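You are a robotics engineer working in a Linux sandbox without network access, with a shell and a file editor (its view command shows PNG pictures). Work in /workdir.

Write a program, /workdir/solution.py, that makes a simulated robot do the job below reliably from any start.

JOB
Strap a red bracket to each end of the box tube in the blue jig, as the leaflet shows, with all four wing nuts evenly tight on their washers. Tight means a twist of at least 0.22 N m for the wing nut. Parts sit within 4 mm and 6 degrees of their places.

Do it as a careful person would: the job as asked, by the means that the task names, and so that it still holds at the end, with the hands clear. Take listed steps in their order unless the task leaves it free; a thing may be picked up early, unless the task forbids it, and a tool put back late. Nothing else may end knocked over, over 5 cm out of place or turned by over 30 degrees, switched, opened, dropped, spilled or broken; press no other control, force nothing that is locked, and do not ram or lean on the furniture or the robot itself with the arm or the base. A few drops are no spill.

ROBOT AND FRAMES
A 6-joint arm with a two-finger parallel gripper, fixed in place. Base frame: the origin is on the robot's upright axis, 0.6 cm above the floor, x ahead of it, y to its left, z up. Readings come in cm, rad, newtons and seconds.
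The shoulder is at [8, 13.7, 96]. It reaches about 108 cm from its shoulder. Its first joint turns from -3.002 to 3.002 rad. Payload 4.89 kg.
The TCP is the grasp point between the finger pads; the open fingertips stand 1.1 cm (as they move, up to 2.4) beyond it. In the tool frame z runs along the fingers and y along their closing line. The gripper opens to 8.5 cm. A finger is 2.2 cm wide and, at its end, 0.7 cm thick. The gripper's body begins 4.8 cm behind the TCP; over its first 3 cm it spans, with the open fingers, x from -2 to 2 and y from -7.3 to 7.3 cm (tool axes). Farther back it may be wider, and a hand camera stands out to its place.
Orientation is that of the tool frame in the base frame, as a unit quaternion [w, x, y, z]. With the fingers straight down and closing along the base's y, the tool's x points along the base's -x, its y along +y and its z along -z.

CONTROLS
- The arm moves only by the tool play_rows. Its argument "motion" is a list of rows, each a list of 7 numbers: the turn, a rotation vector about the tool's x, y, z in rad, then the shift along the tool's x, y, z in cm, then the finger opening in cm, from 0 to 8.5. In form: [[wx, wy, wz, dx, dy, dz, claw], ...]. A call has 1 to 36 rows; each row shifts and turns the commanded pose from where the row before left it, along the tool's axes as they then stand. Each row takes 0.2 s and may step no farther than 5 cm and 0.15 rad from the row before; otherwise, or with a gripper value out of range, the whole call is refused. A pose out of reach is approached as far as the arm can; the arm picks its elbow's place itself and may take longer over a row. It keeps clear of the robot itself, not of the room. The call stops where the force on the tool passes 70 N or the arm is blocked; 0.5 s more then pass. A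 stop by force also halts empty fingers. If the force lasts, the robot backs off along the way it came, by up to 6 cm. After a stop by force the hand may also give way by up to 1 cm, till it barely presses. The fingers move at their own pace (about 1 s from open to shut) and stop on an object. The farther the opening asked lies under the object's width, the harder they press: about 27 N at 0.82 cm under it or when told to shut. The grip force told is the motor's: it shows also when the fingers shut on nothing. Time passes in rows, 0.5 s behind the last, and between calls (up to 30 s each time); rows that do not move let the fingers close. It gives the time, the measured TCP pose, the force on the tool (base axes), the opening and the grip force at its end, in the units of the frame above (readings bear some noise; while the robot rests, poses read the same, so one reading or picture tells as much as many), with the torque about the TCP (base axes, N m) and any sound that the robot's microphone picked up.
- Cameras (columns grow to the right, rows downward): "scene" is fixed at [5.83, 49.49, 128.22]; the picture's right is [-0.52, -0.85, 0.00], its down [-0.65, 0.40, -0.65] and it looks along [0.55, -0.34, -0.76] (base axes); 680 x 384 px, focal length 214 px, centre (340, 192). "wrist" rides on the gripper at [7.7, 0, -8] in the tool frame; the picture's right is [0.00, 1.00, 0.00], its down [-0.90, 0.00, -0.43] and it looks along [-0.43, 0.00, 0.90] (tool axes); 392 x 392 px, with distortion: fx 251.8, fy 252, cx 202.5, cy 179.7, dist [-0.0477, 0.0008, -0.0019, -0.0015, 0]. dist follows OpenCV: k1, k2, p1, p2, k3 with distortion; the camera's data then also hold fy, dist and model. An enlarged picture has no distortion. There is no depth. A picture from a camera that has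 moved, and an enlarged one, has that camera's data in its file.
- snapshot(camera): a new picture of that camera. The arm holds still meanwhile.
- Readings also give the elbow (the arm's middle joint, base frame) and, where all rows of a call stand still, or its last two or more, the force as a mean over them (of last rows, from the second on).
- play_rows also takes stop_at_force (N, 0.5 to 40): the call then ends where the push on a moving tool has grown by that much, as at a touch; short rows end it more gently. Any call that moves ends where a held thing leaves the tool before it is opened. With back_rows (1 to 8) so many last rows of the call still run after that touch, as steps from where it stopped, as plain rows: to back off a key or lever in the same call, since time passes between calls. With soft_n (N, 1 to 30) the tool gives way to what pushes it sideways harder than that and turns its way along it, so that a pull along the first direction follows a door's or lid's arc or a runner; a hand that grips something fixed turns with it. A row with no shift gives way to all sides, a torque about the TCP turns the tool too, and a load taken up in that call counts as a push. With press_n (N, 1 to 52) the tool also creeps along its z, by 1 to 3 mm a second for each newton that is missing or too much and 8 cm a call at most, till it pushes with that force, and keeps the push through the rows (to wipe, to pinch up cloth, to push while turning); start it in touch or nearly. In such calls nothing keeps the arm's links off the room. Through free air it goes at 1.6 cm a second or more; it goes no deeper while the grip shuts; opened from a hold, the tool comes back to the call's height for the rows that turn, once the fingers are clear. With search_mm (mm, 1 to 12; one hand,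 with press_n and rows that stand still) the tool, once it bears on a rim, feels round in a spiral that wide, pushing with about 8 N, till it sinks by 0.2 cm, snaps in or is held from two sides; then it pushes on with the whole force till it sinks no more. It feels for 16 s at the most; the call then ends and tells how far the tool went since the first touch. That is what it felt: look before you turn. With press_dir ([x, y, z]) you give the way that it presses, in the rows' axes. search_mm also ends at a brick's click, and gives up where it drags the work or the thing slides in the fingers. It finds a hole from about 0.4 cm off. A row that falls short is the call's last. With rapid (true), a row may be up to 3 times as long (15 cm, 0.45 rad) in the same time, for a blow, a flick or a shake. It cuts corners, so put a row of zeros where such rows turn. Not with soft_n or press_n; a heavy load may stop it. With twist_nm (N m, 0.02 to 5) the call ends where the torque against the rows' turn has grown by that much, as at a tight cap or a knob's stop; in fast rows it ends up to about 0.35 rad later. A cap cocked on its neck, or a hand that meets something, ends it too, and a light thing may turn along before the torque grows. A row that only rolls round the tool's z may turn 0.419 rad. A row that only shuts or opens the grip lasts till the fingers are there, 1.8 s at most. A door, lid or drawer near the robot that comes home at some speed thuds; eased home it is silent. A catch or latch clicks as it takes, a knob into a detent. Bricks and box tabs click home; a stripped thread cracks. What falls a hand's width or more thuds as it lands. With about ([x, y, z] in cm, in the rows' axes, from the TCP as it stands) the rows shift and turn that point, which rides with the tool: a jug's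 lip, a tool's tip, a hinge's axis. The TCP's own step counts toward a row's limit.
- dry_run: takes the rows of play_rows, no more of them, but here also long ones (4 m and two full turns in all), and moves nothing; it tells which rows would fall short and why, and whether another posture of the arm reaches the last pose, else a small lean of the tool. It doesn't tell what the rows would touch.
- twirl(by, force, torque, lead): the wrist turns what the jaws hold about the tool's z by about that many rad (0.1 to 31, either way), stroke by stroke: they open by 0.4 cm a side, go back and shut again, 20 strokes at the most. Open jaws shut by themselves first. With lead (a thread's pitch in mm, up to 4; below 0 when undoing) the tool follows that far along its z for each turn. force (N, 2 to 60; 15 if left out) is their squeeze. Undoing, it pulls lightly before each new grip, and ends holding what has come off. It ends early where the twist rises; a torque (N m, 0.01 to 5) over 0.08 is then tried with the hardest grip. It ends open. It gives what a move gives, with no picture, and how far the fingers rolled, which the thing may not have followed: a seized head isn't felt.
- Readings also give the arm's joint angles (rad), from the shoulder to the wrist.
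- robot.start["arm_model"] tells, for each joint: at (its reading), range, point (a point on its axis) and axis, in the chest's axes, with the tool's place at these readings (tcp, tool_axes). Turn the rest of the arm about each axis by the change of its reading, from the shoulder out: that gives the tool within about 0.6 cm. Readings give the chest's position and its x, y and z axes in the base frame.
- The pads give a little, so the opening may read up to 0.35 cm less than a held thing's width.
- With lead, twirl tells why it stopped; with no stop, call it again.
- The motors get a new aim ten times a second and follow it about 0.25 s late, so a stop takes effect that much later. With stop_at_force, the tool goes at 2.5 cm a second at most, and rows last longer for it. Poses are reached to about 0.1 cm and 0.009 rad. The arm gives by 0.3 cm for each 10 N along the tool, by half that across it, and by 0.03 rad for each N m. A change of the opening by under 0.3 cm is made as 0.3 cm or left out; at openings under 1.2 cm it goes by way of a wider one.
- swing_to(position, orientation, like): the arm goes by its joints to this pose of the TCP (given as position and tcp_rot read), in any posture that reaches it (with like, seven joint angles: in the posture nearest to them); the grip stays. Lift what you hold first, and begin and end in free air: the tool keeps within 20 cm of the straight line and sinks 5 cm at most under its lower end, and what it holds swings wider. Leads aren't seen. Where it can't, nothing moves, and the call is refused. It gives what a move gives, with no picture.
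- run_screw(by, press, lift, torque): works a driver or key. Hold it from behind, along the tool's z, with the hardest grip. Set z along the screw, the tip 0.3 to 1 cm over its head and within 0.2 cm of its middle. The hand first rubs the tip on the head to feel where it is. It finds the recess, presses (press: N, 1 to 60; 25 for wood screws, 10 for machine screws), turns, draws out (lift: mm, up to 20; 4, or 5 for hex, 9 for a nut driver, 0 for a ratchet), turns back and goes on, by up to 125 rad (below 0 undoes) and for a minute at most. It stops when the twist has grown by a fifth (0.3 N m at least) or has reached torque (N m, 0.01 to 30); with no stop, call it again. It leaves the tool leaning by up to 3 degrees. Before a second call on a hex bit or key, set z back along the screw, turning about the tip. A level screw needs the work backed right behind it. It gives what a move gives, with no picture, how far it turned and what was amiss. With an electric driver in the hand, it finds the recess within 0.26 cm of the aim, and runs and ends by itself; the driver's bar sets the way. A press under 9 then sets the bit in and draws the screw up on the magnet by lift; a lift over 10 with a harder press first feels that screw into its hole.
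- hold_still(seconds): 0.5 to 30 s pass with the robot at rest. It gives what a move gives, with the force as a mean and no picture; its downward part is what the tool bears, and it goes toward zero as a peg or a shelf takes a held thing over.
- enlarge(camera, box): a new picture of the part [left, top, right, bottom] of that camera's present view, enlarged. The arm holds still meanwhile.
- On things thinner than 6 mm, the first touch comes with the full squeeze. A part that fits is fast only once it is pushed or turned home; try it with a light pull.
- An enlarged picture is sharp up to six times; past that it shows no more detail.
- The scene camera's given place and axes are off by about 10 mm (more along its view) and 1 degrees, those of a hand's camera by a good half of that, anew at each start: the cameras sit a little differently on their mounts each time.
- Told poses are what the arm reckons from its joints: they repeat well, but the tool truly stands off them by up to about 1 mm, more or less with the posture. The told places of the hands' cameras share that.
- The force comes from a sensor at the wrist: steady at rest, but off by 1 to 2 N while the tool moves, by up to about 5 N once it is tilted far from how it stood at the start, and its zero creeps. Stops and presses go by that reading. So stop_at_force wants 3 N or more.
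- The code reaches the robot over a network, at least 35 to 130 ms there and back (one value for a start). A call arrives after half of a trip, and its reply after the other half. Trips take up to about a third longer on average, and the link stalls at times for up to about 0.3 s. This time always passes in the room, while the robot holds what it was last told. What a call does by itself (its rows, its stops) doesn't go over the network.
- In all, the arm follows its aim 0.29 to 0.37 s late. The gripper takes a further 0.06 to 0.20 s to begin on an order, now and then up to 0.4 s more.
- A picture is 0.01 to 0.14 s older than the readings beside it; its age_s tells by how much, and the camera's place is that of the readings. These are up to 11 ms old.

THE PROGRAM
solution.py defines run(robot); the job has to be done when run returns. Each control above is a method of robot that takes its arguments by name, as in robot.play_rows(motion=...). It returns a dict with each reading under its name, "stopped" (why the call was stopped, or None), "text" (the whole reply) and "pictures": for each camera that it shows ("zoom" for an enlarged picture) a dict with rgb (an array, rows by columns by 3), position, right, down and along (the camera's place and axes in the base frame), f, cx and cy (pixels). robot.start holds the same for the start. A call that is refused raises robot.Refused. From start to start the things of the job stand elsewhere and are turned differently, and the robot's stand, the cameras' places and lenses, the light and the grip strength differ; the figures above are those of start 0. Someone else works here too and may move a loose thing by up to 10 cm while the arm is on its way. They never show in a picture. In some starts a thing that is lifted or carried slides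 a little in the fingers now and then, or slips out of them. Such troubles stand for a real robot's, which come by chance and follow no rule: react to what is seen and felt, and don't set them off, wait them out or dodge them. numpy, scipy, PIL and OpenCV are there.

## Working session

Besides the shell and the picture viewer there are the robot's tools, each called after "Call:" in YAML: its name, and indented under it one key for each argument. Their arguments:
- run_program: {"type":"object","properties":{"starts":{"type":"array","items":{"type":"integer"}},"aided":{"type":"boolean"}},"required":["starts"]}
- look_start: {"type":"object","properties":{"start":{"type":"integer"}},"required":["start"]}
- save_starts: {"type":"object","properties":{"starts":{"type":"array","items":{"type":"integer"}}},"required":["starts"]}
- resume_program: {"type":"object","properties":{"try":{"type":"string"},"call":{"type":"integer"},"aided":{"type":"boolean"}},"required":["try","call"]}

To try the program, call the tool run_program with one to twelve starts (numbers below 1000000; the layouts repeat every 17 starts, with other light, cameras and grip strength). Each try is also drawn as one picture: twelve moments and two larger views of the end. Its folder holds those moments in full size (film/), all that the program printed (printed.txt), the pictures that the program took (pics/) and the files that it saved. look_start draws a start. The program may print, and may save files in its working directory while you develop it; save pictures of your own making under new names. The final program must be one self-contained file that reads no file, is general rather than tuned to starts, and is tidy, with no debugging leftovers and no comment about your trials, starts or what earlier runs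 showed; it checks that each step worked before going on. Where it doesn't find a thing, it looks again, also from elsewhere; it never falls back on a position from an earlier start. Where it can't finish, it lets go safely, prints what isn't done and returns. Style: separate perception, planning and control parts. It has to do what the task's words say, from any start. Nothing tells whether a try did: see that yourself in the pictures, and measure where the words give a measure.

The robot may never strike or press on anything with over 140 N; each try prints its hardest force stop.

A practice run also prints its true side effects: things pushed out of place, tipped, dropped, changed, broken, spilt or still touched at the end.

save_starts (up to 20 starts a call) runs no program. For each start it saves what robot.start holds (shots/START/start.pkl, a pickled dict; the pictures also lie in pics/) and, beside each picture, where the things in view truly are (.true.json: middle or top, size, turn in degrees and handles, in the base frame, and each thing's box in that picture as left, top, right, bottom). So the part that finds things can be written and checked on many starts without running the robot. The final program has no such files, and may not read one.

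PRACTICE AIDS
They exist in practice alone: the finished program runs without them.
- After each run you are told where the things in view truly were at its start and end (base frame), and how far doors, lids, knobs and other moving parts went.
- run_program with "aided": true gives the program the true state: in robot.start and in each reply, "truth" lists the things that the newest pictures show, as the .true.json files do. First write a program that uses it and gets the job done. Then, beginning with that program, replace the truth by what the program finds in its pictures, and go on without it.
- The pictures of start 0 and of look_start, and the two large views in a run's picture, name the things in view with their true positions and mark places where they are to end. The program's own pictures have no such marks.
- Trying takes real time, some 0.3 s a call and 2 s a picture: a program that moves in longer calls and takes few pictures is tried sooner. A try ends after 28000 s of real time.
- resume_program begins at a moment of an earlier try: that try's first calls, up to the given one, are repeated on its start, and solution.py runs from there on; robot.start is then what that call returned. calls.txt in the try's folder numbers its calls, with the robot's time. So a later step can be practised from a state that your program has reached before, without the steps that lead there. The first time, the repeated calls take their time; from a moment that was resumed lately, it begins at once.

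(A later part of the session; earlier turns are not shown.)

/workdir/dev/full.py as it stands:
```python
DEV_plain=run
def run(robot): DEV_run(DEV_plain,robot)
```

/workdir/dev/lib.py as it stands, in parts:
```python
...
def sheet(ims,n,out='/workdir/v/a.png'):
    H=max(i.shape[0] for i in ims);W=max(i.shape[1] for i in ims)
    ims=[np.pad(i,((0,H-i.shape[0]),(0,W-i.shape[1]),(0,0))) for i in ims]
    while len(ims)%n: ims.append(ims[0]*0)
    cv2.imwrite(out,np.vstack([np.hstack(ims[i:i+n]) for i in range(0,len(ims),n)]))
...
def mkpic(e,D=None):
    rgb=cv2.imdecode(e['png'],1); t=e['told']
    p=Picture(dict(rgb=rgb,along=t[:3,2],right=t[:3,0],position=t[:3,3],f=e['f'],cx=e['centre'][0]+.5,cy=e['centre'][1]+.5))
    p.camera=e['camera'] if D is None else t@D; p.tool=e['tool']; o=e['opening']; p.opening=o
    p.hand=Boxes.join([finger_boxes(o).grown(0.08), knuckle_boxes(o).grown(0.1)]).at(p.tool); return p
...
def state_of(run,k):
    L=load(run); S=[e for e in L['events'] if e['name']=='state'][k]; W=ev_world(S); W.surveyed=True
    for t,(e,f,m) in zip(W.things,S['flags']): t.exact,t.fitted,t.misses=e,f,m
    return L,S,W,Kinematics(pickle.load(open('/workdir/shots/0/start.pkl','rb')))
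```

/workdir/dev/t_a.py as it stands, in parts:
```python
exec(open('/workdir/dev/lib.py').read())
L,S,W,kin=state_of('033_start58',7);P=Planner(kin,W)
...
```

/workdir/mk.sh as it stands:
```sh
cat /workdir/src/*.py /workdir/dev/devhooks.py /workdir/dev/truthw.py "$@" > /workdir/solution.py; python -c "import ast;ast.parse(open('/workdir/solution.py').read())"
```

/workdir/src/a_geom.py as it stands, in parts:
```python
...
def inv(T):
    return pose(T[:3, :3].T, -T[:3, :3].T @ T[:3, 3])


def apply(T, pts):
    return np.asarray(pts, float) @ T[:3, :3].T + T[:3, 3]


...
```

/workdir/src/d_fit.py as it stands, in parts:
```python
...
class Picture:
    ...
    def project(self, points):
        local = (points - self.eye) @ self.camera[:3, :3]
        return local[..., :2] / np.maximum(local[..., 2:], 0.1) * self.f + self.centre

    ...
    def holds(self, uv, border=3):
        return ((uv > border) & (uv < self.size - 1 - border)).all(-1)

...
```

```bash
cd /workdir && sh mk.sh dev/full.py; for s in 54 53; do echo == $s; grep "TRIAL" runs/037_start$s/log.txt | cut -d' ' -f3- | sort -s -k1,3 | cut -c1-150; grep -v TRIAL runs/037_start$s/log.txt | grep "lost\|spot\|Error\|Setback\|real\|hardest" | cut -c1-200 | uniq -f1 | head -20; done
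```

```text
== 54
0 1.100 1 0 HELD d 8 z 0.02 | 2.36 0.1 dz 0.04 | 2.2 16.7 dz 0.05 -> 2.2 16.1
0 1.100 1 1 HELD d 31 z 0.03 | 2.28 0.0 dz 0.03 | 2.2 21.7 dz 0.04 | 2.2 25.9 dz 0.04 -> 2.2 26.4
0 1.100 1 0 miss d 44 z 0.01 | 2.28 0.5 dz 0.15 | 1.77 1.0 dz 0.23
0 1.100 1 1 HELD d 12 z 0.03 | 2.28 0.1 dz 0.04 | 2.2 19.6 dz 0.04 | 2.2 25.1 dz 0.04 -> 2.2 25.7
0 1.100 1 0 HELD d 5 z 0.02 | 2.28 0.6 dz 0.04 | 2.2 19.5 dz 0.05 -> 2.2 19.4
0 1.100 1 1 HELD d 36 z 0.06 | 2.32 0.1 dz 0.05 | 2.2 16.2 dz 0.06 | 2.2 26.6 dz 0.07 -> 2.2 26.3
0 1.100 1 0 HELD d 24 z 0.03 | 2.32 0.6 dz 0.02 | 2.2 20.9 dz 0.03 -> 2.2 20.8
0 1.100 1 1 HELD d 30 z 0.01 | 2.32 0.0 dz 0.03 | 2.2 21.1 dz 0.04 | 2.2 25.8 dz 0.04 -> 2.2 26.0
0 1.100 1 0 miss d 4 z 0.01 | 2.28 0.0 dz 0.08 | 2.03 0.2 dz 0.19
0 1.100 1 1 HELD d 13 z 0.00 | 2.28 0.2 dz 0.04 | 2.2 20.2 dz 0.05 | 2.2 26.0 dz 0.05 -> 2.2 26.0
0 1.100 1 0 HELD d 32 z 0.00 | 2.28 0.0 dz 0.03 | 2.2 19.9 dz 0.04 -> 2.2 20.0
0 1.100 1 1 LOST1 d 27 z 0.05 | 2.32 0.1 dz 0.05 | 2.2 21.2 dz 0.09 | 2.17 24.4 dz 0.11 -> 1.48 0.1
0 1.100 1 0 miss d 43 z 0.01 | 2.28 0.0 dz 0.16 | 1.67 0.6 dz 0.24
0 1.100 1 1 miss d 42 z 0.05 | 2.32 0.3 dz 0.09 | 2.03 0.0 dz 0.25
0.070 0.300 0 0 miss d 11 z 0.00 | 2.28 0.3 dz 0.10 | 1.96 0.1 dz 0.22
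0.070 0.300 0 1 HELD d 17 z 0.00 | 2.32 0.0 dz 0.04 | 2.2 16.5 dz 0.05 | 2.2 25.3 dz 0.05 -> 2.2 26.6
0.070 0.300 0 0 HELD d 21 z -0.01 | 2.36 0.2 dz 0.05 | 2.2 17.3 dz 0.06 -> 2.2 17.0
0.070 0.300 0 1 miss d 42 z 0.02 | 2.28 0.4 dz 0.16 | 1.99 0.3 dz 0.21
0.070 0.300 0 0 miss d 14 z 0.00 | 2.28 0.7 dz 0.05 | 1.99 0.8 dz 0.20
0.070 0.300 0 1 miss d 9 z 0.01 | 2.32 0.1 dz 0.12 | 1.81 0.1 dz 0.23
0.070 0.300 0 0 miss d 12 z -0.01 | 2.32 0.8 dz 0.04 | 1.81 0.5 dz 0.22
0.070 0.300 0 1 miss d 40 z -0.01 | 2.28 0.2 dz 0.11 | 1.96 0.1 dz 0.22
0.070 0.300 0 0 HELD d 20 z 0.00 | 2.32 0.1 dz 0.05 | 2.2 16.0 dz 0.07 -> 2.2 21.6
0.070 0.300 0 1 miss d 16 z 0.00 | 2.28 0.2 dz 0.05 | 1.96 0.1 dz 0.18
0.070 0.300 0 0 miss d 11 z 0.00 | 2.32 0.1 dz 0.02 | 1.77 0.0 dz 0.24
0.070 0.300 0 1 miss d 7 z 0.02 | 2.28 0.1 dz 0.09 | 2.07 0.4 dz 0.20
0.070 0.300 0 0 miss d 13 z 0.02 | 2.32 0.1 dz 0.04 | 1.67 0.0 dz 0.23
0.070 0.300 0 1 miss d 10 z 0.00 | 2.28 0.1 dz 0.11 | 1.96 0.1 dz 0.20
0.070 0.450 1 0 miss d 3 z 0.04 | 2.28 0.0 dz 0.11 | 2.07 0.3 dz 0.21
0.070 0.450 1 1 HELD d 16 z -0.01 | 2.28 0.1 dz 0.04 | 2.2 16.7 dz 0.05 | 2.2 24.9 dz 0.05 -> 2.2 25.8
0.070 0.450 1 0 LOST0 d 34 z 0.00 | 2.28 0.2 dz 0.04 | 2.2 20.2 dz 0.08 -> 1.99 0.0
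0.070 0.450 1 1 miss d 45 z 0.00 | 2.28 0.2 dz 0.13 | 2.03 0.2 dz 0.21
0.070 0.450 1 0 miss d 43 z 0.02 | 2.28 0.3 dz 0.13 | 1.41 0.3 dz 0.48
0.070 0.450 1 1 LOST2 d 26 z 0.04 | 2.28 0.6 dz 0.06 | 2.2 21.1 dz 0.08 | 2.17 25.0 dz 0.08 -> 1.48 0.1
0.070 0.450 1 0 LOST0 d 22 z 0.01 | 2.28 0.1 dz 0.06 | 2.2 20.1 dz 0.07 -> 1.99 0.1
0.070 0.450 1 1 miss d 5 z 0.04 | 2.28 0.0 dz 0.12 | 1.81 0.0 dz 0.24
0.070 0.450 1 0 LOST1 d 26 z -0.03 | 2.32 0.3 dz 0.01 | 2.2 21.3 dz 0.02 -> 1.92 0.1
0.070 0.450 1 1 HELD d 15 z 0.05 | 2.24 0.0 dz 0.05 | 2.2 18.4 dz 0.06 | 2.2 26.1 dz 0.07 -> 2.2 26.4
0.070 0.450 1 0 LOST0 d 10 z 0.09 | 2.36 0.2 dz 0.08 | 2.2 16.8 dz 0.10 -> 1.27 0.1
0.070 0.450 1 1 LOST0 d 22 z 0.01 | 2.28 0.0 dz 0.05 | 2.2 21.4 dz 0.05 | 2.17 25.2 dz 0.04 -> 2.64 0.6
0.070 0.450 1 0 HELD d 15 z 0.02 | 2.28 0.1 dz 0.02 | 2.2 16.3 dz 0.04 -> 2.2 22.2
0.070 0.450 1 1 miss d 41 z 0.05 | 2.32 0.1 dz 0.04 | 1.99 0.1 dz 0.19
0.140 0.200 0 0 miss d 5 z 0.00 | 2.36 0.2 dz 0.03 | 2.07 0.1 dz 0.21
0.140 0.200 0 1 HELD d 12 z 0.00 | 2.43 0.1 dz 0.04 | 2.24 20.8 dz 0.07 | 2.24 26.0 dz 0.07 -> 2.2 26.6
0.140 0.200 0 0 HELD d 25 z -0.01 | 2.32 0.1 dz 0.04 | 2.2 20.3 dz 0.04 -> 2.2 19.9
0.140 0.200 0 1 miss d 8 z 0.01 | 2.36 0.7 dz 0.04 | 1.77 0.1 dz 0.22
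0.140 0.200 0 0 HELD d 31 z 0.00 | 2.2 3.3 dz 0.07 | 2.2 20.4 dz 0.07 -> 2.2 19.9
0.140 0.200 0 1 miss d 5 z -0.02 | 2.36 1.0 dz 0.02 | 2.03 0.3 dz 0.23
0.140 0.200 0 0 miss d 34 z 0.01 | 2.28 0.7 dz 0.09 | 1.77 0.0 dz 0.23
0.140 0.200 0 1 miss d 30 z 0.00 | 2.28 0.1 dz 0.07 | 1.96 0.2 dz 0.27
0.140 0.200 0 0 HELD d 18 z 0.05 | 2.28 0.0 dz 0.09 | 2.24 19.9 dz 0.10 -> 2.2 19.7
0.140 0.200 0 1 miss d 37 z -0.01 | 2.32 1.1 dz 0.03 | 1.99 0.0 dz 0.17
0.140 0.200 0 0 miss d 38 z 0.01 | 2.32 0.7 dz 0.11 | 1.99 0.2 dz 0.23
0.140 0.200 0 1 miss d 2 z 0.00 | 2.36 1.4 dz 0.04 | 2.03 0.0 dz 0.24
0.140 0.200 0 0 miss d 9 z 0.01 | 2.36 0.3 dz 0.05 | 1.73 0.1 dz 0.23
0.140 0.200 0 1 HELD d 17 z 0.00 | 2.32 0.1 dz 0.05 | 2.24 21.2 dz 0.05 | 2.2 26.6 dz 0.05 -> 2.2 25.8
0.140 0.300 1 0 miss d 43 z 0.05 | 2.36 0.1 dz 0.04 | 1.73 0.0 dz 0.20
0.140 0.300 1 1 miss d 44 z 0.06 | 2.28 1.1 dz 0.10 | 1.81 0.0 dz 0.21
0.140 0.300 1 0 miss d 12 z 0.02 | 2.32 0.1 dz 0.02 | 1.81 0.6 dz 0.16
0.140 0.300 1 1 miss d 0 z -0.02 | 2.36 1.3 dz 0.01 | 1.73 0.0 dz 0.19
0.140 0.300 1 0 LOST2 d 12 z 0.03 | 2.28 0.0 dz 0.05 | 2.2 16.3 dz 0.08 -> 1.67 0.1
0.140 0.300 1 1 miss d 7 z 0.04 | 2.32 0.1 dz 0.05 | 1.73 0.0 dz 0.21
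0.140 0.300 1 0 HELD d 23 z 0.02 | 2.2 3.0 dz 0.09 | 2.17 19.6 dz 0.09 -> 2.17 18.6
0.140 0.300 1 1 HELD d 18 z 0.03 | 2.2 3.2 dz 0.04 | 2.2 19.3 dz 0.04 | 2.2 26.8 dz 0.04 -> 2.2 26.3
0.140 0.300 1 0 HELD d 29 z 0.04 | 2.28 0.0 dz 0.04 | 2.2 16.4 dz 0.05 -> 2.2 21.3
0.140 0.300 1 1 miss d 5 z 0.05 | 2.28 0.5 dz 0.08 | 1.81 0.7 dz 0.20
0.140 0.300 1 0 miss d 38 z 0.01 | 2.36 0.1 dz 0.05 | 1.99 0.0 dz 0.24
0.140 0.300 1 1 miss d 5 z 0.00 | 2.28 0.3 dz 0.05 | 1.99 0.8 dz 0.20
0.140 0.300 1 0 miss d 12 z 0.03 | 2.28 0.2 dz 0.03 | 1.73 0.1 dz 0.19
0.140 0.300 1 1 miss d 43 z 0.03 | 2.32 0.5 dz 0.06 | 1.99 0.1 dz 0.19
0.350 0.200 0 0 miss d 35 z 0.02 | 2.28 0.3 dz 0.06 | 2.07 0.1 dz 0.20
0.350 0.200 0 1 HELD d 28 z 0.01 | 2.28 0.1 dz 0.05 | 2.2 18.7 dz 0.06 | 2.2 25.7 dz 0.06 -> 2.2 26.0
0.350 0.200 0 0 HELD d 22 z 0.02 | 2.28 0.1 dz 0.08 | 2.2 16.0 dz 0.09 -> 2.2 16.9
0.350 0.200 0 1 HELD d 25 z 0.01 | 2.28 0.1 dz 0.05 | 2.2 20.4 dz 0.05 | 2.2 26.2 dz 0.05 -> 2.2 26.1
0.350 0.200 0 0 miss d 32 z 0.02 | 2.28 0.2 dz 0.06 | 1.81 1.6 dz 0.23
0.350 0.200 0 1 HELD d 22 z 0.03 | 2.24 0.1 dz 0.08 | 2.2 19.9 dz 0.08 | 2.2 26.1 dz 0.08 -> 2.2 26.3
0.350 0.200 0 0 miss d 35 z 0.00 | 2.2 0.7 dz 0.07 | 1.67 0.1 dz 0.25
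0.350 0.200 0 1 HELD d 22 z 0.01 | 2.28 0.5 dz 0.05 | 2.2 17.1 dz 0.06 | 2.2 26.6 dz 0.06 -> 2.2 25.9
0.350 0.200 0 0 miss d 45 z -0.01 | 2.28 0.2 dz 0.03 | 1.84 1.3 dz 0.21
0.350 0.200 0 1 miss d 4 z 0.01 | 2.32 0.0 dz 0.05 | 1.77 1.1 dz 0.20
0.350 0.200 0 0 miss d 10 z 0.00 | 2.32 0.0 dz 0.03 | 1.6 0.0 dz 0.22
0.350 0.200 0 1 miss d 7 z 0.01 | 2.36 0.1 dz 0.05 | 2.07 0.5 dz 0.15
0.350 0.200 0 0 HELD d 27 z 0.01 | 2.36 0.3 dz 0.05 | 2.2 17.1 dz 0.06 -> 2.2 17.2
0.350 0.200 0 1 LOST2 d 30 z 0.01 | 2.28 0.1 dz 0.04 | 2.24 18.4 dz 0.05 | 2.24 25.8 dz 0.05 -> 1.48 0.1
0.550 0.100 0 0 HELD d 30 z -0.01 | 2.28 0.1 dz 0.02 | 2.24 19.1 dz 0.03 -> 2.24 18.3
0.550 0.100 0 1 miss d 37 z 0.00 | 2.28 0.5 dz 0.05 | 1.63 0.1 dz 0.24
0.550 0.100 0 0 miss d 44 z 0.03 | 2.28 0.1 dz 0.07 | 1.63 0.0 dz 0.23
0.550 0.100 0 1 miss d 37 z 0.00 | 2.28 0.1 dz 0.03 | 1.88 0.9 dz 0.07
0.550 0.100 0 0 HELD d 19 z 0.00 | 2.28 0.4 dz 0.05 | 2.2 20.4 dz 0.06 -> 2.2 19.2
0.550 0.100 0 1 miss d 37 z 0.01 | 2.28 0.1 dz 0.04 | 1.88 1.9 dz 0.09
0.550 0.100 0 0 HELD d 30 z 0.00 | 2.28 0.1 dz 0.03 | 2.24 20.3 dz 0.05 -> 2.24 20.2
0.550 0.100 0 1 HELD d 21 z -0.02 | 2.28 0.7 dz 0.02 | 2.2 20.5 dz 0.03 | 2.2 26.1 dz 0.03 -> 2.2 26.0
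0.550 0.100 0 0 miss d 3 z 0.02 | 2.32 0.7 dz 0.07 | 1.99 0.1 dz 0.07
0.550 0.100 0 1 miss d 43 z 0.00 | 2.36 0.1 dz 0.04 | 1.88 2.7 dz 0.15
0.550 0.100 0 0 LOST0 d 34 z 0.00 | 2.36 0.2 dz 0.04 | 2.24 20.8 dz 0.05 -> 1.67 0.2
0.550 0.100 0 1 miss d 35 z 0.02 | 2.36 0.3 dz 0.05 | 1.99 0.1 dz 0.25
0.550 0.100 0 0 miss d 2 z 0.02 | 2.32 0.2 dz 0.05 | 1.88 1.9 dz 0.17
0.550 0.100 0 1 HELD d 14 z 0.00 | 2.32 0.3 dz 0.04 | 2.2 17.2 dz 0.09 | 2.2 26.2 dz 0.09 -> 2.2 25.5
[62|133] spot [-23.5   -12.404  -0.8  ]
[83|385] lost 0.015 [-23.645 -14.048  -0.673]
[102|605] lost 0.023 [-23.068 -12.689  -0.673]
[112|706] lost 0.028 [-21.1   -13.548  -0.673]
[123|811] lost 0.012 [-23.895  -9.253  -0.673]
[141|1020] lost 0.016 [-25.129 -13.314  -0.673]
[149|1086] lost 0.020 [-25.504 -12.205  -0.673]
[163|1237] lost 0.019 [-24.27  -10.706  -0.673]
[173|1323] lost 0.043 [-24.676 -13.079  -0.673]
[195|1565] lost 0.021 [-25.801 -13.595  -0.673]
[200|1601] real 1871.581 cpu 121.804
== 53
0 1.100 1 0 miss d 5 z 0.00 | 2.32 0.3 dz 0.03 | 2.0 0.1 dz 0.24
0 1.100 1 1 miss d 7 z 0.00 | 2.36 0.1 dz 0.05 | 2.0 0.6 dz 0.22
0 1.100 1 0 miss d 27 z 0.08 | 2.36 0.3 dz 0.07 | 2.2 4.8 dz 0.07
0 1.100 1 1 miss d 24 z 0.07 | 2.28 0.0 dz 0.08 | 2.2 4.1 dz 0.08
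0 1.100 1 0 miss d 36 z 0.03 | 2.32 0.4 dz 0.03 | 2.08 1.3 dz 0.19
0 1.100 1 1 miss d 12 z 0.05 | 2.32 0.1 dz 0.06 | 2.2 3.2 dz 0.06
0 1.100 1 0 miss d 3 z 0.05 | 2.36 0.6 dz 0.08 | 1.96 0.0 dz 0.22
0 1.100 1 1 miss d 16 z 0.04 | 2.32 0.3 dz 0.06 | 1.96 0.0 dz 0.24
0 1.100 1 0 miss d 23 z 0.03 | 2.32 0.1 dz 0.03 | 2.04 0.1 dz 0.19
0 1.100 1 1 HELD d 4 z 0.01 | 2.32 0.0 dz 0.05 | 2.2 19.9 dz 0.07 | 2.2 19.2 dz 0.07 -> 2.2 19.8
0 1.100 1 0 miss d 38 z 0.00 | 2.36 0.2 dz 0.04 | 1.96 0.0 dz 0.25
0 1.100 1 1 miss d 7 z 0.01 | 2.28 0.1 dz 0.21 | 2.0 0.0 dz 0.23
0 1.100 1 0 miss d 26 z 0.00 | 2.24 0.1 dz 0.00 | 2.2 4.4 dz 0.00
0 1.100 1 1 miss d 41 z 0.04 | 2.28 0.0 dz 0.19 | 2.04 1.0 dz 0.21
0.070 0.300 0 0 miss d 34 z 0.00 | 2.32 0.7 dz 0.01 | 2.12 0.3 dz 0.17
0.070 0.300 0 1 miss d 4 z 0.01 | 2.32 0.1 dz 0.12 | 2.04 0.1 dz 0.23
0.070 0.300 0 0 miss d 2 z 0.01 | 2.36 0.8 dz 0.05 | 1.96 0.1 dz 0.23
0.070 0.300 0 1 miss d 29 z 0.02 | 2.36 0.0 dz 0.05 | 2.0 0.1 dz 0.22
0.070 0.300 0 0 miss d 17 z 0.00 | 2.32 0.0 dz 0.05 | 2.04 1.2 dz 0.19
0.070 0.300 0 1 miss d 34 z 0.03 | 2.32 0.8 dz 0.07 | 2.08 1.0 dz 0.23
0.070 0.300 0 0 miss d 9 z 0.01 | 2.28 0.1 dz 0.06 | 2.0 0.1 dz 0.20
0.070 0.300 0 1 miss d 23 z 0.02 | 2.32 0.1 dz 0.06 | 2.12 1.4 dz 0.10
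0.070 0.300 0 0 miss d 25 z -0.01 | 2.32 0.2 dz 0.03 | 2.2 2.8 dz 0.04
0.070 0.300 0 1 miss d 11 z 0.00 | 2.32 0.7 dz 0.05 | 2.04 0.4 dz 0.22
0.070 0.300 0 0 miss d 41 z 0.00 | 2.32 0.5 dz 0.10 | 2.04 0.3 dz 0.20
0.070 0.300 0 1 miss d 41 z 0.01 | 2.32 0.1 dz 0.20 | 2.0 1.3 dz 0.23
0.070 0.300 0 0 miss d 7 z 0.00 | 2.32 0.1 dz 0.12 | 2.08 1.4 dz 0.20
0.070 0.300 0 1 miss d 14 z 0.00 | 2.28 0.4 dz 0.07 | 2.0 0.1 dz 0.21
0.070 0.450 1 0 miss d 36 z 0.02 | 2.32 0.1 dz 0.20 | 2.04 0.3 dz 0.22
0.070 0.450 1 1 miss d 10 z 0.01 | 2.28 0.3 dz 0.04 | 2.04 0.1 dz 0.23
0.070 0.450 1 0 miss d 16 z 0.03 | 2.28 0.4 dz 0.04 | 2.2 3.2 dz 0.04
0.070 0.450 1 1 miss d 13 z 0.02 | 2.28 0.3 dz 0.06 | 2.2 3.8 dz 0.07
0.070 0.450 1 0 miss d 43 z 0.01 | 2.36 0.4 dz 0.06 | 2.0 0.1 dz 0.19
0.070 0.450 1 1 miss d 45 z 0.02 | 2.28 0.2 dz 0.16 | 2.04 1.5 dz 0.19
0.070 0.450 1 0 miss d 23 z 0.04 | 2.36 0.0 dz 0.06 | 2.04 1.9 dz 0.17
0.070 0.450 1 1 miss d 18 z 0.04 | 2.28 0.0 dz 0.03 | 2.04 0.8 dz 0.16
0.070 0.450 1 0 miss d 22 z -0.01 | 2.36 0.2 dz 0.10 | 2.04 1.6 dz 0.14
0.070 0.450 1 1 miss d 25 z 0.05 | 2.28 0.7 dz 0.05 | 2.2 3.5 dz 0.06
0.070 0.450 1 0 miss d 6 z 0.03 | 2.36 0.2 dz 0.05 | 2.0 0.6 dz 0.20
0.070 0.450 1 1 miss d 33 z 0.01 | 2.32 0.1 dz 0.05 | 2.2 2.6 dz 0.06
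0.070 0.450 1 0 miss d 13 z 0.00 | 2.28 0.9 dz 0.05 | 2.2 3.5 dz 0.05
0.070 0.450 1 1 miss d 29 z 0.04 | 2.32 0.0 dz 0.05 | 2.2 2.7 dz 0.05
0.140 0.200 0 0 miss d 26 z -0.02 | 2.28 0.2 dz 0.03 | 2.24 3.5 dz 0.02
0.140 0.200 0 1 miss d 2 z 0.00 | 2.36 0.7 dz 0.05 | 2.04 0.0 dz 0.24
0.140 0.200 0 0 HELD d 17 z 0.00 | 2.28 0.1 dz 0.04 | 2.2 16.0 dz 0.05 -> 2.2 16.3
0.140 0.200 0 1 LOST1 d 43 z 0.01 | 2.4 1.3 dz 0.05 | 2.36 17.5 dz 0.06 | 2.36 17.5 dz 0.06 -> 1.68 0.1
0.140 0.200 0 0 miss d 39 z 0.01 | 2.36 1.2 dz 0.05 | 2.04 0.1 dz 0.26
0.140 0.200 0 1 HELD d 23 z 0.01 | 2.2 9.7 dz 0.07 | 2.2 19.3 dz 0.07 | 2.2 19.7 dz 0.07 -> 2.2 19.5
0.140 0.200 0 0 HELD d 34 z -0.01 | 2.32 0.2 dz 0.03 | 2.16 19.1 dz 0.07 -> 2.16 19.5
0.140 0.200 0 1 miss d 28 z 0.01 | 2.28 0.0 dz 0.06 | 2.2 4.3 dz 0.06
0.140 0.200 0 0 miss d 0 z 0.03 | 2.36 0.4 dz 0.07 | 2.0 0.1 dz 0.26
0.140 0.200 0 1 miss d 42 z 0.01 | 2.28 0.1 dz 0.18 | 2.0 0.0 dz 0.20
0.140 0.200 0 0 miss d 38 z 0.00 | 2.36 0.0 dz 0.04 | 2.08 1.5 dz 0.16
0.140 0.200 0 1 HELD d 25 z 0.02 | 2.28 0.2 dz 0.06 | 2.2 19.5 dz 0.07 | 2.2 19.6 dz 0.07 -> 2.2 19.8
0.140 0.200 0 0 HELD d 9 z -0.01 | 2.16 8.3 dz 0.10 | 2.2 18.4 dz 0.07 -> 2.2 18.8
0.140 0.200 0 1 miss d 9 z 0.00 | 2.36 0.5 dz 0.04 | 2.04 0.0 dz 0.23
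0.140 0.300 1 0 miss d 21 z 0.05 | 2.36 0.1 dz 0.05 | 2.2 4.5 dz 0.06
0.140 0.300 1 1 miss d 41 z 0.02 | 2.28 0.2 dz 0.06 | 2.04 0.1 dz 0.15
0.140 0.300 1 0 miss d 36 z 0.01 | 2.28 0.1 dz 0.04 | 2.2 3.2 dz 0.04
0.140 0.300 1 1 miss d 44 z 0.03 | 2.32 1.1 dz 0.09 | 2.0 0.0 dz 0.23
0.140 0.300 1 0 miss d 15 z -0.03 | 2.32 0.1 dz 0.01 | 2.2 2.4 dz 0.05
0.140 0.300 1 1 miss d 3 z 0.03 | 2.36 0.9 dz 0.06 | 1.92 0.1 dz 0.21
0.140 0.300 1 0 miss d 39 z 0.06 | 2.32 0.0 dz 0.05 | 2.0 0.1 dz 0.21
0.140 0.300 1 1 miss d 5 z 0.01 | 2.36 0.2 dz 0.16 | 1.96 0.6 dz 0.17
0.140 0.300 1 0 miss d 41 z 0.01 | 2.36 0.2 dz 0.03 | 1.96 0.1 dz 0.26
0.140 0.300 1 1 miss d 3 z 0.03 | 2.32 1.1 dz 0.04 | 2.04 0.0 dz 0.21
0.140 0.300 1 0 miss d 6 z 0.01 | 2.28 0.6 dz 0.05 | 1.92 0.1 dz 0.20
0.140 0.300 1 1 miss d 45 z 0.05 | 2.36 0.3 dz 0.05 | 2.08 0.0 dz 0.19
0.140 0.300 1 0 miss d 25 z 0.03 | 2.28 0.2 dz 0.03 | 2.2 3.6 dz 0.03
0.140 0.300 1 1 miss d 38 z 0.07 | 2.28 0.2 dz 0.08 | 2.04 0.2 dz 0.23
0.350 0.200 0 0 miss d 10 z 0.00 | 2.28 0.1 dz 0.04 | 2.0 0.2 dz 0.15
0.350 0.200 0 1 miss d 13 z 0.01 | 2.36 0.2 dz 0.02 | 2.16 3.0 dz 0.10
0.350 0.200 0 0 HELD d 30 z -0.01 | 2.2 10.3 dz 0.09 | 2.2 18.9 dz 0.08 -> 2.2 19.6
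0.350 0.200 0 1 miss d 0 z 0.01 | 2.28 0.3 dz 0.04 | 2.08 1.0 dz 0.11
0.350 0.200 0 0 miss d 30 z 0.01 | 2.36 0.5 dz 0.02 | 2.0 0.1 dz 0.24
0.350 0.200 0 1 miss d 41 z 0.01 | 2.32 0.3 dz 0.06 | 1.96 0.1 dz 0.25
0.350 0.200 0 0 miss d 11 z 0.01 | 2.28 0.2 dz 0.05 | 2.0 0.1 dz 0.20
0.350 0.200 0 1 miss d 8 z 0.01 | 2.28 1.1 dz 0.05 | 2.04 1.5 dz 0.11
0.350 0.200 0 0 miss d 13 z 0.00 | 2.32 0.3 dz 0.04 | 2.24 3.8 dz 0.05
0.350 0.200 0 1 miss d 35 z -0.02 | 2.28 0.5 dz 0.02 | 2.08 0.6 dz 0.12
0.350 0.200 0 0 miss d 6 z 0.05 | 2.32 0.2 dz 0.07 | 1.96 0.1 dz 0.22
0.350 0.200 0 1 miss d 41 z 0.00 | 2.28 0.0 dz 0.04 | 2.04 1.0 dz 0.08
0.350 0.200 0 0 miss d 1 z -0.01 | 2.32 0.2 dz 0.03 | 2.04 0.5 dz 0.19
0.350 0.200 0 1 miss d 24 z 0.01 | 2.36 0.0 dz 0.04 | 2.2 4.4 dz 0.06
0.550 0.100 0 0 miss d 4 z 0.00 | 2.36 0.0 dz 0.03 | 2.0 0.5 dz 0.10
0.550 0.100 0 1 miss d 26 z -0.01 | 2.32 0.1 dz 0.03 | 2.2 3.5 dz 0.03
0.550 0.100 0 0 miss d 25 z 0.01 | 2.28 0.4 dz 0.03 | 2.2 4.1 dz 0.04
0.550 0.100 0 1 miss d 12 z 0.00 | 2.36 0.7 dz 0.03 | 2.2 3.8 dz 0.06
0.550 0.100 0 0 miss d 32 z -0.01 | 2.32 0.4 dz 0.03 | 2.24 3.3 dz 0.04
0.550 0.100 0 1 HELD d 32 z 0.01 | 2.24 10.4 dz 0.06 | 2.24 18.8 dz 0.06 | 2.24 19.2 dz 0.06 -> 2.2 19.2
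0.550 0.100 0 0 miss d 39 z 0.04 | 2.32 0.2 dz 0.06 | 2.08 0.4 dz 0.10
0.550 0.100 0 1 miss d 12 z 0.02 | 2.28 0.2 dz 0.06 | 2.24 4.5 dz 0.06
0.550 0.100 0 0 LOST1 d 29 z -0.02 | 2.32 0.4 dz 0.03 | 2.24 19.8 dz 0.05 -> 2.0 0.2
0.550 0.100 0 1 HELD d 26 z -0.01 | 2.28 0.3 dz 0.03 | 2.2 19.7 dz 0.04 | 2.2 19.6 dz 0.04 -> 2.2 19.7
0.550 0.100 0 0 miss d 41 z 0.00 | 2.28 0.5 dz 0.04 | 1.96 0.0 dz 0.05
0.550 0.100 0 1 miss d 32 z 0.00 | 2.32 0.1 dz 0.05 | 2.24 3.5 dz 0.06
0.550 0.100 0 0 miss d 36 z 0.00 | 2.36 0.1 dz 0.05 | 2.24 4.3 dz 0.05
0.550 0.100 0 1 miss d 9 z 0.00 | 2.36 0.1 dz 0.04 | 1.96 0.1 dz 0.04
[61|131] spot [-37.    -12.404  -0.8  ]
[91|459] lost 0.102 [-36.922 -14.094  -0.567]
[132|913] lost 0.072 [-32.798 -11.126  -0.567]
[150|1096] lost 0.072 [-38.767 -13.7    -0.567]
[175|1366] real 1349.498 cpu 99.558
```

```bash
cd /workdir
grep -B1 -A1 "passed its limit" runs/037_start5*/log.txt | cut -c1-260; cat src/e1_detect.py; cat > /tmp/t.py <<'E'
exec(open('/workdir/dev/lib.py').read())
L,S,W,kin=state_of('036_start54',19)
p=np.array([95.0,46.5,75.9-0.9]); print(apply(inv(W.jig),np.array([95.0,46.5,75.9])))
ims=[]
for k in range(179,275):
    P=mkpic(L['pics'][k]); 
    q=np.array([95.0,46.5,75.9]); uv=P.project(q)
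    if P.holds(uv) and (q-P.eye)@P.camera[:3,2]>0:
        im=P.rgb[:,:,::-1].copy(); cv2.circle(im,tuple(uv.astype(int)),22,(0,255,255),1); cv2.putText(im,str(k),(4,14),0,0.5,(255,255,255),1); ims.append(im)
print(len(ims)); sheet(ims[:6],3)
E
python /tmp/t.py
```

```text
runs/037_start53/log.txt-[96|487] TRIAL 0.550 0.100 0 1 miss d 12 z 0.00 | 2.36 0.7 dz 0.03 | 2.2 3.8 dz 0.06
runs/037_start53/log.txt:[97|498]    >> play_rows stopped in row 1: the force on the tool passed its limit at 70 N (the readings are from after the stop); the commanded pose is now the measured one
runs/037_start53/log.txt-[97|498] TRIAL 0.070 0.300 0 1 miss d 29 z 0.02 | 2.36 0.0 dz 0.05 | 2.0 0.1 dz 0.22
--
runs/037_start54/log.txt-[130|872] TRIAL 0.550 0.100 0 0 HELD d 30 z 0.00 | 2.28 0.1 dz 0.03 | 2.24 20.3 dz 0.05 -> 2.24 20.2
runs/037_start54/log.txt:[131|883]    >> play_rows stopped in row 1: the force on the tool passed its limit at 70 N (the readings are from after the stop); the commanded pose is now the measured one
runs/037_start54/log.txt-[131|883] TRIAL 0.070 0.300 0 0 miss d 12 z -0.01 | 2.32 0.8 dz 0.04 | 1.81 0.5 dz 0.22
--
runs/037_start54/log.txt-[170|1289] TRIAL 0.550 0.100 0 0 LOST0 d 34 z 0.00 | 2.36 0.2 dz 0.04 | 2.24 20.8 dz 0.05 -> 1.67 0.2
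runs/037_start54/log.txt:[171|1301]    >> play_rows stopped in row 2: the force on the tool passed its limit at 70 N (the readings are from after the stop); the commanded pose is now the measured one
runs/037_start54/log.txt-[171|1301] TRIAL 0.070 0.300 0 0 miss d 11 z 0.00 | 2.32 0.1 dz 0.02 | 1.77 0.0 dz 0.24
runs/037_start54/log.txt:[172|1314]    >> play_rows stopped in row 2: the force on the tool passed its limit at 70 N (the readings are from after the stop); the commanded pose is now the measured one
runs/037_start54/log.txt-[172|1317]    >> play_rows stopped in row 33: the held thing left the tool; the commanded pose is now the measured one
--
runs/037_start54/log.txt-[188|1479] TRIAL 0.550 0.100 0 0 miss d 2 z 0.02 | 2.32 0.2 dz 0.05 | 1.88 1.9 dz 0.17
runs/037_start54/log.txt:[189|1490]    >> play_rows stopped in row 2: the force on the tool passed its limit at 70 N (the readings are from after the stop); the commanded pose is now the measured one
runs/037_start54/log.txt-[189|1490] TRIAL 0.070 0.300 0 0 miss d 13 z 0.02 | 2.32 0.1 dz 0.04 | 1.67 0.0 dz 0.23
def log_colour(rgb):
    return np.log(np.asarray(rgb, np.float32) + 12)


def square(centre, radius, count=5):
    ticks = np.linspace(-radius, radius, count)
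    return centre + np.array([(x, y, 0) for x in ticks for y in ticks])


def tint_match(picture, kind, world):
    """How well each pixel has the colour of a kind of thing, from 0 to 1; the green bench is the standard."""
    if kind not in picture.tints:
        tints = log_colour(picture.rgb) @ np.array([[1 / 3, 1, 0], [1 / 3, -1, 1], [1 / 3, 0, -1]], np.float32)
        tints = cv2.GaussianBlur(tints, (0, 0), 1.0)
        pixels = np.stack(np.meshgrid(*map(np.arange, picture.size)), -1)[::6, ::6]
        bare = world.on_bench(picture.on_level(pixels, world.bench))
        bare &= ~picture.covered(Boxes.join([picture.hand, world.obstacles()[1:]]))[::6, ::6]
        bench = tints[::6, ::6][bare | (bare.sum() < 30)]
        bench = np.median(bench[bench[:, 1] <= np.percentile(bench[:, 1], 70)], axis=0)
        mean, spread = np.array(kind.tint, np.float32)
        picture.tints[kind] = (255 * np.exp(-(((tints - bench - mean) / spread) ** 2).sum(2) / 2)).astype(np.uint8)
    return picture.tints[kind].astype(np.float32) / 255


def level_field(picture, spots, kind, world, but):
    """On a level grid, a picture's edge directions (doubled angles) and the kind's colour; and where it sees.

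    The edges of known things are damped. spots is a grid twice as fine as the result.
    """
    uv = picture.project(spots)
    tensor = picture.slopes(0.4 * kind.cell * picture.pixels_per_cm(spots.mean((0, 1))))
    solid = world.obstacles(*but)
    open_view = 1 - picture.covered(Boxes.join([picture.hand, solid[solid.tops() > spots[0, 0, 2] + 1]])).astype(np.float32)
    seen = sample(open_view, uv) * picture.holds(uv)
    picture.trace(open_view, world.drawn(*but), 0.2, 3)
    power = tensor[..., 0] + tensor[..., 2]
    distinct = sample(open_view * power / (power + FAINT_EDGE ** 2), uv) * seen
    xx, xy, yy = np.moveaxis(sample(tensor, uv), -1, 0)
    along_y, along_x = np.gradient(uv, axis=(0, 1))
    du, dv = np.moveaxis(along_x + 1j * along_y, -1, 0)
    doubled = xx * du * du + 2 * xy * du * dv + yy * dv * dv
    doubled *= distinct / (xx * abs(du) ** 2 + 2 * xy * (du * dv.conj()).real + yy * abs(dv) ** 2 + 1e-12)
    tint = seen * (sample(tint_match(picture, kind, world), uv) - 0.4 if kind.tint else 0)
    field = cv2.GaussianBlur(np.stack([doubled.real, doubled.imag, tint, seen], -1).astype(np.float32), (0, 0), 0.8)
    field = cv2.resize(field, None, fx=0.5, fy=0.5, interpolation=cv2.INTER_AREA)
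    return field[..., :3].copy(), field[..., 3].copy()


def level_template(kind, T, eye, z, half):
    """How a thing's edges and silhouette fall on such a grid around its middle, seen from the eye; and their weights."""
    shape, size = kind.shape, 2 * half + 1

    def cells(points):
        rays = apply(T, points) - eye
        return ((eye + rays * (z - eye[2]) / rays[..., 2:]) - apply(T, shape.middle))[..., :2] / kind.cell + half

    index, weight = shape.edges_seen(apply(inv(T), eye))
    spots = cells(shape.points[index])
    tx, ty = unit(cells(shape.points[index] + 0.01 * shape.tangents[index]) - spots).T
    col, row = np.clip(spots.round().astype(int), 0, size - 1).T
    template = np.zeros((size, size, 4), np.float32)
    marks = np.column_stack([ty * ty - tx * tx, -2 * tx * ty, np.zeros_like(tx), np.ones_like(tx)])
    np.add.at(template, (row, col), marks * weight[:, None] / max(weight.sum(), 1))
    if kind.tint:
        body = np.zeros((size, size), np.float32)
        for piece in shape.pieces:
            cv2.fillConvexPoly(body, cv2.convexHull((16 * cells(piece)).astype(np.int32)), 1.0, shift=4)
        ring = cv2.dilate(body, np.ones((5, 5))) - body
        template[..., 2] = body / max(body.sum(), 1) - ring / max(ring.sum(), 1)
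    return template[..., :3].copy(), template[..., 3].copy()


def sweep(pictures, kind, rotations, centre, radius, world, but=(), most=4):
    """Tries a kind of thing in these rotations all over a level square; gives the best (score, pose) pairs."""
    shape, cell, floor = kind.shape, kind.cell, centre[2]
    poses = [shape.resting(R, centre, floor) for R in rotations]
    z = float(np.median([apply(T, shape.middle)[2] for T in poses]))
    half, wide = int(1.3 * shape.radius / cell), math.ceil(radius / cell)
    ticks = (np.arange(4 * (half + wide) + 2) - 0.5) * cell / 2 - (half + wide) * cell
    X, Y = np.meshgrid(centre[0] + ticks, centre[1] + ticks)
    match, seen = np.zeros((2, len(poses), 2 * wide + 1, 2 * wide + 1), np.float32)
    fields = [level_field(picture, np.stack([X, Y, np.full_like(X, z)], -1), kind, world, but) for picture in pictures]
    signs = [field[..., 2] > 0.2 if kind.tint else np.hypot(field[..., 0], field[..., 1]) > 0.3 for field, _ in fields]
    if max((sign[half // 2:-half // 2, half // 2:-half // 2].sum() for sign in signs), default=0) < half:
        return []
    for picture, (field, view) in zip(pictures, fields):
        for k, T in enumerate(poses):
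            template, weights = level_template(kind, T, picture.eye, z, half)
            match[k] += cv2.matchTemplate(field, template, cv2.TM_CCORR)
            seen[k] += cv2.matchTemplate(view, weights, cv2.TM_CCORR)
    scores, found = match / (np.maximum(seen, 0.7) + 0.2), []
    for _ in range(most):
        k, row, col = np.unravel_index(scores.argmax(), scores.shape)
        found.append((float(scores[k, row, col]), shifted(poses[k], np.array([col - wide, row - wide, 0]) * cell)))
        alike = np.einsum("aij,bij->ab", rotations, (poses[k] @ kind.twins)[:, :3, :3]).max(1) > 2.85
        scores[alike | (wide > 20), max(0, row - 4):row + 5, max(0, col - 4):col + 5] = -1
    return found


[30.652 21.642  0.337]
19
```

View /workdir/v/a.png

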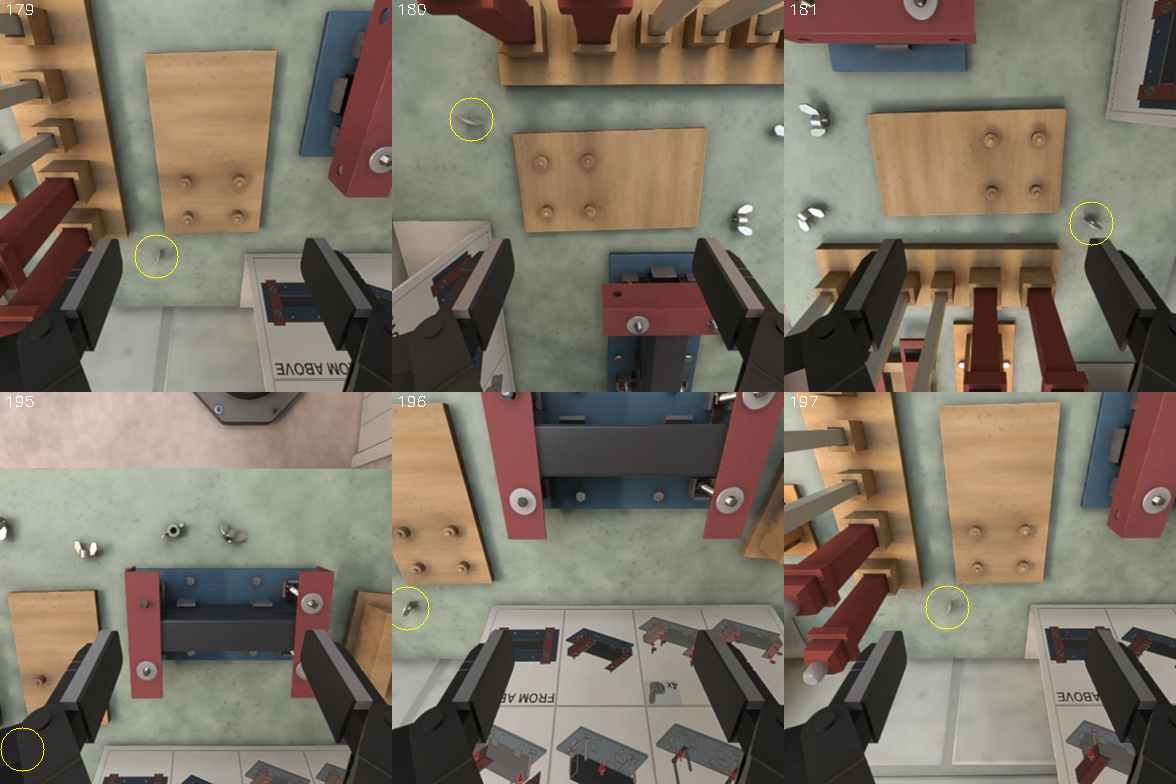

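```bash
cd /workdir && grep -n "bracket" runs/036_start51/log.txt | head -14 | cut -c1-200; grep -n "state 2[0-9]\|state 3[0-4]\|SETBACK\|examine wing\|plan wing" runs/035_start57/log.txt | sed -n '14,60p' | cut -c1-170
```

```text
5:[16|35] candidate bracket 1.609 [-26.1  -2.5   3.1]
6:[16|35] candidate bracket 1.466 [-19.1  -0.1   3. ]
23:[19|47] examine bracket 0.86 at [-26.14  -2.44   3.  ] tilt 0.0 moved [-0.    0.06 -0.12] [-0.1  0.6  0. ] 
24:[22|53] examine bracket 0.55 at [-19.1   -0.13   2.93] tilt 92.7 moved [-0.    0.   -0.03] [126.7  41.  120.9] 
150:[110|369] ===== left bracket 664.800
153:[113|375] plan bracket 11 checked; [(40, 50, 3.8, 1.8), (40, 50, 3.8, 1.9)]
154:[114|377] last look bracket 0.34 at [-19.11  -0.01   2.93] tilt 92.7 moved [-0.01  0.12  0.  ] [-0.  -0.  -0.1] 
155:[114|377] SETBACK the bracket has been moved
157:[114|378] ===== left bracket 678.000
158:[117|384] recognise bracket lying 0.738
160:[117|384] examine bracket 0.74 at [-19.03  -0.11   3.  ] tilt 0.0 moved [0.07 0.01 0.07] [ 28.6 -88.2  -0. ] 
161:[117|384] plan bracket 2 checked; [(0, 0, 3.8, 0.4)]
162:[118|386] last look bracket 0.92 at [-19.02  -0.11   3.  ] tilt 0.0 moved [0. 0. 0.] [0. 0. 0.] 
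164:[119|392] in hand bracket 0.87 at [-19.02  -0.09   6.96] tilt 0.1 moved [-0.01 -0.   -0.01] [ 0.1 -0.2 -0. ] 
91:[87|240] plan wing nut 145 checked; [(20, 7, 3.8, 1.5), (53, 44, 3.8, 3.0)]
96:[91|266] examine wing nut 0.63 at [ -8.39 -11.7   -0.11] tilt 123.0 moved [0.08 0.02 0.06] [-0.   0.2 -2.4] 
249:[180|578] plan wing nut 70 checked; [(3, 3, 3.8, 0.5), (53, 44, 3.8, 3.0)]
256:[184|600] examine wing nut 0.67 at [-19.06  -6.12  -0.11] tilt 123.0 moved [ 0.04  0.02 -0.03] [-0.  -0.3  0.3] 
257:[184|600] plan wing nut 5 checked; [(53, 44, 3.8, 2.7)]
261:[185|619] state 20 t 1201.900 real 922 cpu 204
265:[188|626] examine wing nut 0.65 at [-19.49  -6.11   0.22] tilt 0.0 moved [-0.52  0.02 -0.29] [  0.  -25.7  -0.6] 
266:[188|626] plan wing nut 13 checked; [(0, 0, 1.69, 0.6)]
287:[191|666] state 21 t 1314.200 real 1089 cpu 207
289:[191|666] plan wing nut 25 checked; [(43, 54, 3.8, 3.0)]
293:[192|680] SETBACK no clear way for the wing nut
294:[192|688] state 22 t 1361.800 real 1122 cpu 212
297:[195|695] examine wing nut 0.66 at [ -8.37 -11.63  -0.11] tilt 123.0 moved [-0.01  0.05  0.  ] [-0.   0.   0.6] 
298:[195|695] plan wing nut 73 checked; [(43, 54, 3.8, 4.5)]
301:[195|708] SETBACK no clear way for the wing nut
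302:[195|716] state 23 t 1433.900 real 1180 cpu 228
305:[198|723] examine wing nut 0.66 at [ -8.47 -11.63  -0.11] tilt 123.0 moved [-0.03  0.01 -0.03] [127.7 -80.8 -97.8] 
306:[198|723] plan wing nut 121 checked; [(3, 3, 3.8, 0.6), (53, 44, 3.8, 3.0)]
309:[198|741] state 24 t 1499.300 real 1233 cpu 246
312:[201|748] examine wing nut 0.65 at [-19.03  -6.13  -0.11] tilt 123.0 moved [ 0.07  0.04 -0.03] [130.8  74.8  97.7] 
313:[201|748] plan wing nut 5 checked; [(53, 44, 3.8, 2.7)]
317:[202|767] state 25 t 1548.400 real 1264 cpu 247
321:[205|774] examine wing nut 0.65 at [-19.46  -6.07   0.21] tilt 0.0 moved [-0.46 -0.01 -0.29] [  0.  -25.6  -0.3] 
322:[205|774] plan wing nut 13 checked; [(0, 0, 1.69, 0.6)]
343:[208|814] state 26 t 1656.900 real 1447 cpu 250
347:[211|821] plan wing nut 2 checked; [(10, 10, 3.8, 0.4)]
351:[212|840] state 27 t 1700.700 real 1477 cpu 251
354:[215|847] examine wing nut 0.64 at [  6.48 -11.6    0.21] tilt 0.0 moved [ 0.03 -0.01 -0.04] [ 0.1 -0.3 -0. ] 
355:[215|847] plan wing nut 4 checked; [(0, 0, 3.8, 0.2)]
358:[216|859] state 28 t 1740.500 real 1504 cpu 253
361:[219|866] examine wing nut 0.62 at [  6.55 -11.61   0.21] tilt 0.0 moved [ 0.02  0.   -0.01] [-0.1  0.1  0.1] 
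362:[219|866] plan wing nut 3 checked; [(0, 0, 3.8, 0.2)]
365:[220|878] state 29 t 1779.400 real 1529 cpu 255
368:[223|885] examine wing nut 0.65 at [  6.53 -11.65   0.21] tilt 0.0 moved [ 0.03 -0.04  0.01] [ 0.1  0.2 -0.1] 
369:[223|885] plan wing nut 4 checked; [(0, 0, 3.8, 0.2)]
372:[224|897] state 30 t 1819.000 real 1555 cpu 256
375:[227|904] examine wing nut 0.64 at [  6.57 -11.65   0.22] tilt 0.0 moved [0.03 0.01 0.  ] [-0.1  0.1  0. ] 
376:[227|904] plan wing nut 4 checked; [(0, 0, 3.8, 0.2)]
379:[228|916] state 31 t 1863.000 real 1583 cpu 258
382:[231|923] examine wing nut 0.64 at [-18.98  -6.06   0.22] tilt 0.0 moved [ 0.01  0.04 -0.  ] [ 0. -0. -0.] 
383:[231|923] plan wing nut 13 checked; [(0, 0, 1.69, 0.6)]
404:[234|965] state 32 t 1976.100 real 1797 cpu 259
406:[234|965] plan wing nut 97 checked; [(21, 45, 3.76, 4.2)]
411:[235|979] SETBACK no clear way for the wing nut
412:[235|986] state 33 t 2035.400 real 1852 cpu 278
415:[238|993] examine wing nut 0.67 at [ -1.26 -11.65   0.04] tilt 90.0 moved [-0.45 -0.24  0.  ] [-0.  -0.7  2.7] 
416:[238|993] plan wing nut 169 checked; [(6, 6, 3.76, 1.5), (6, 65, 3.76, 3.5)]
```

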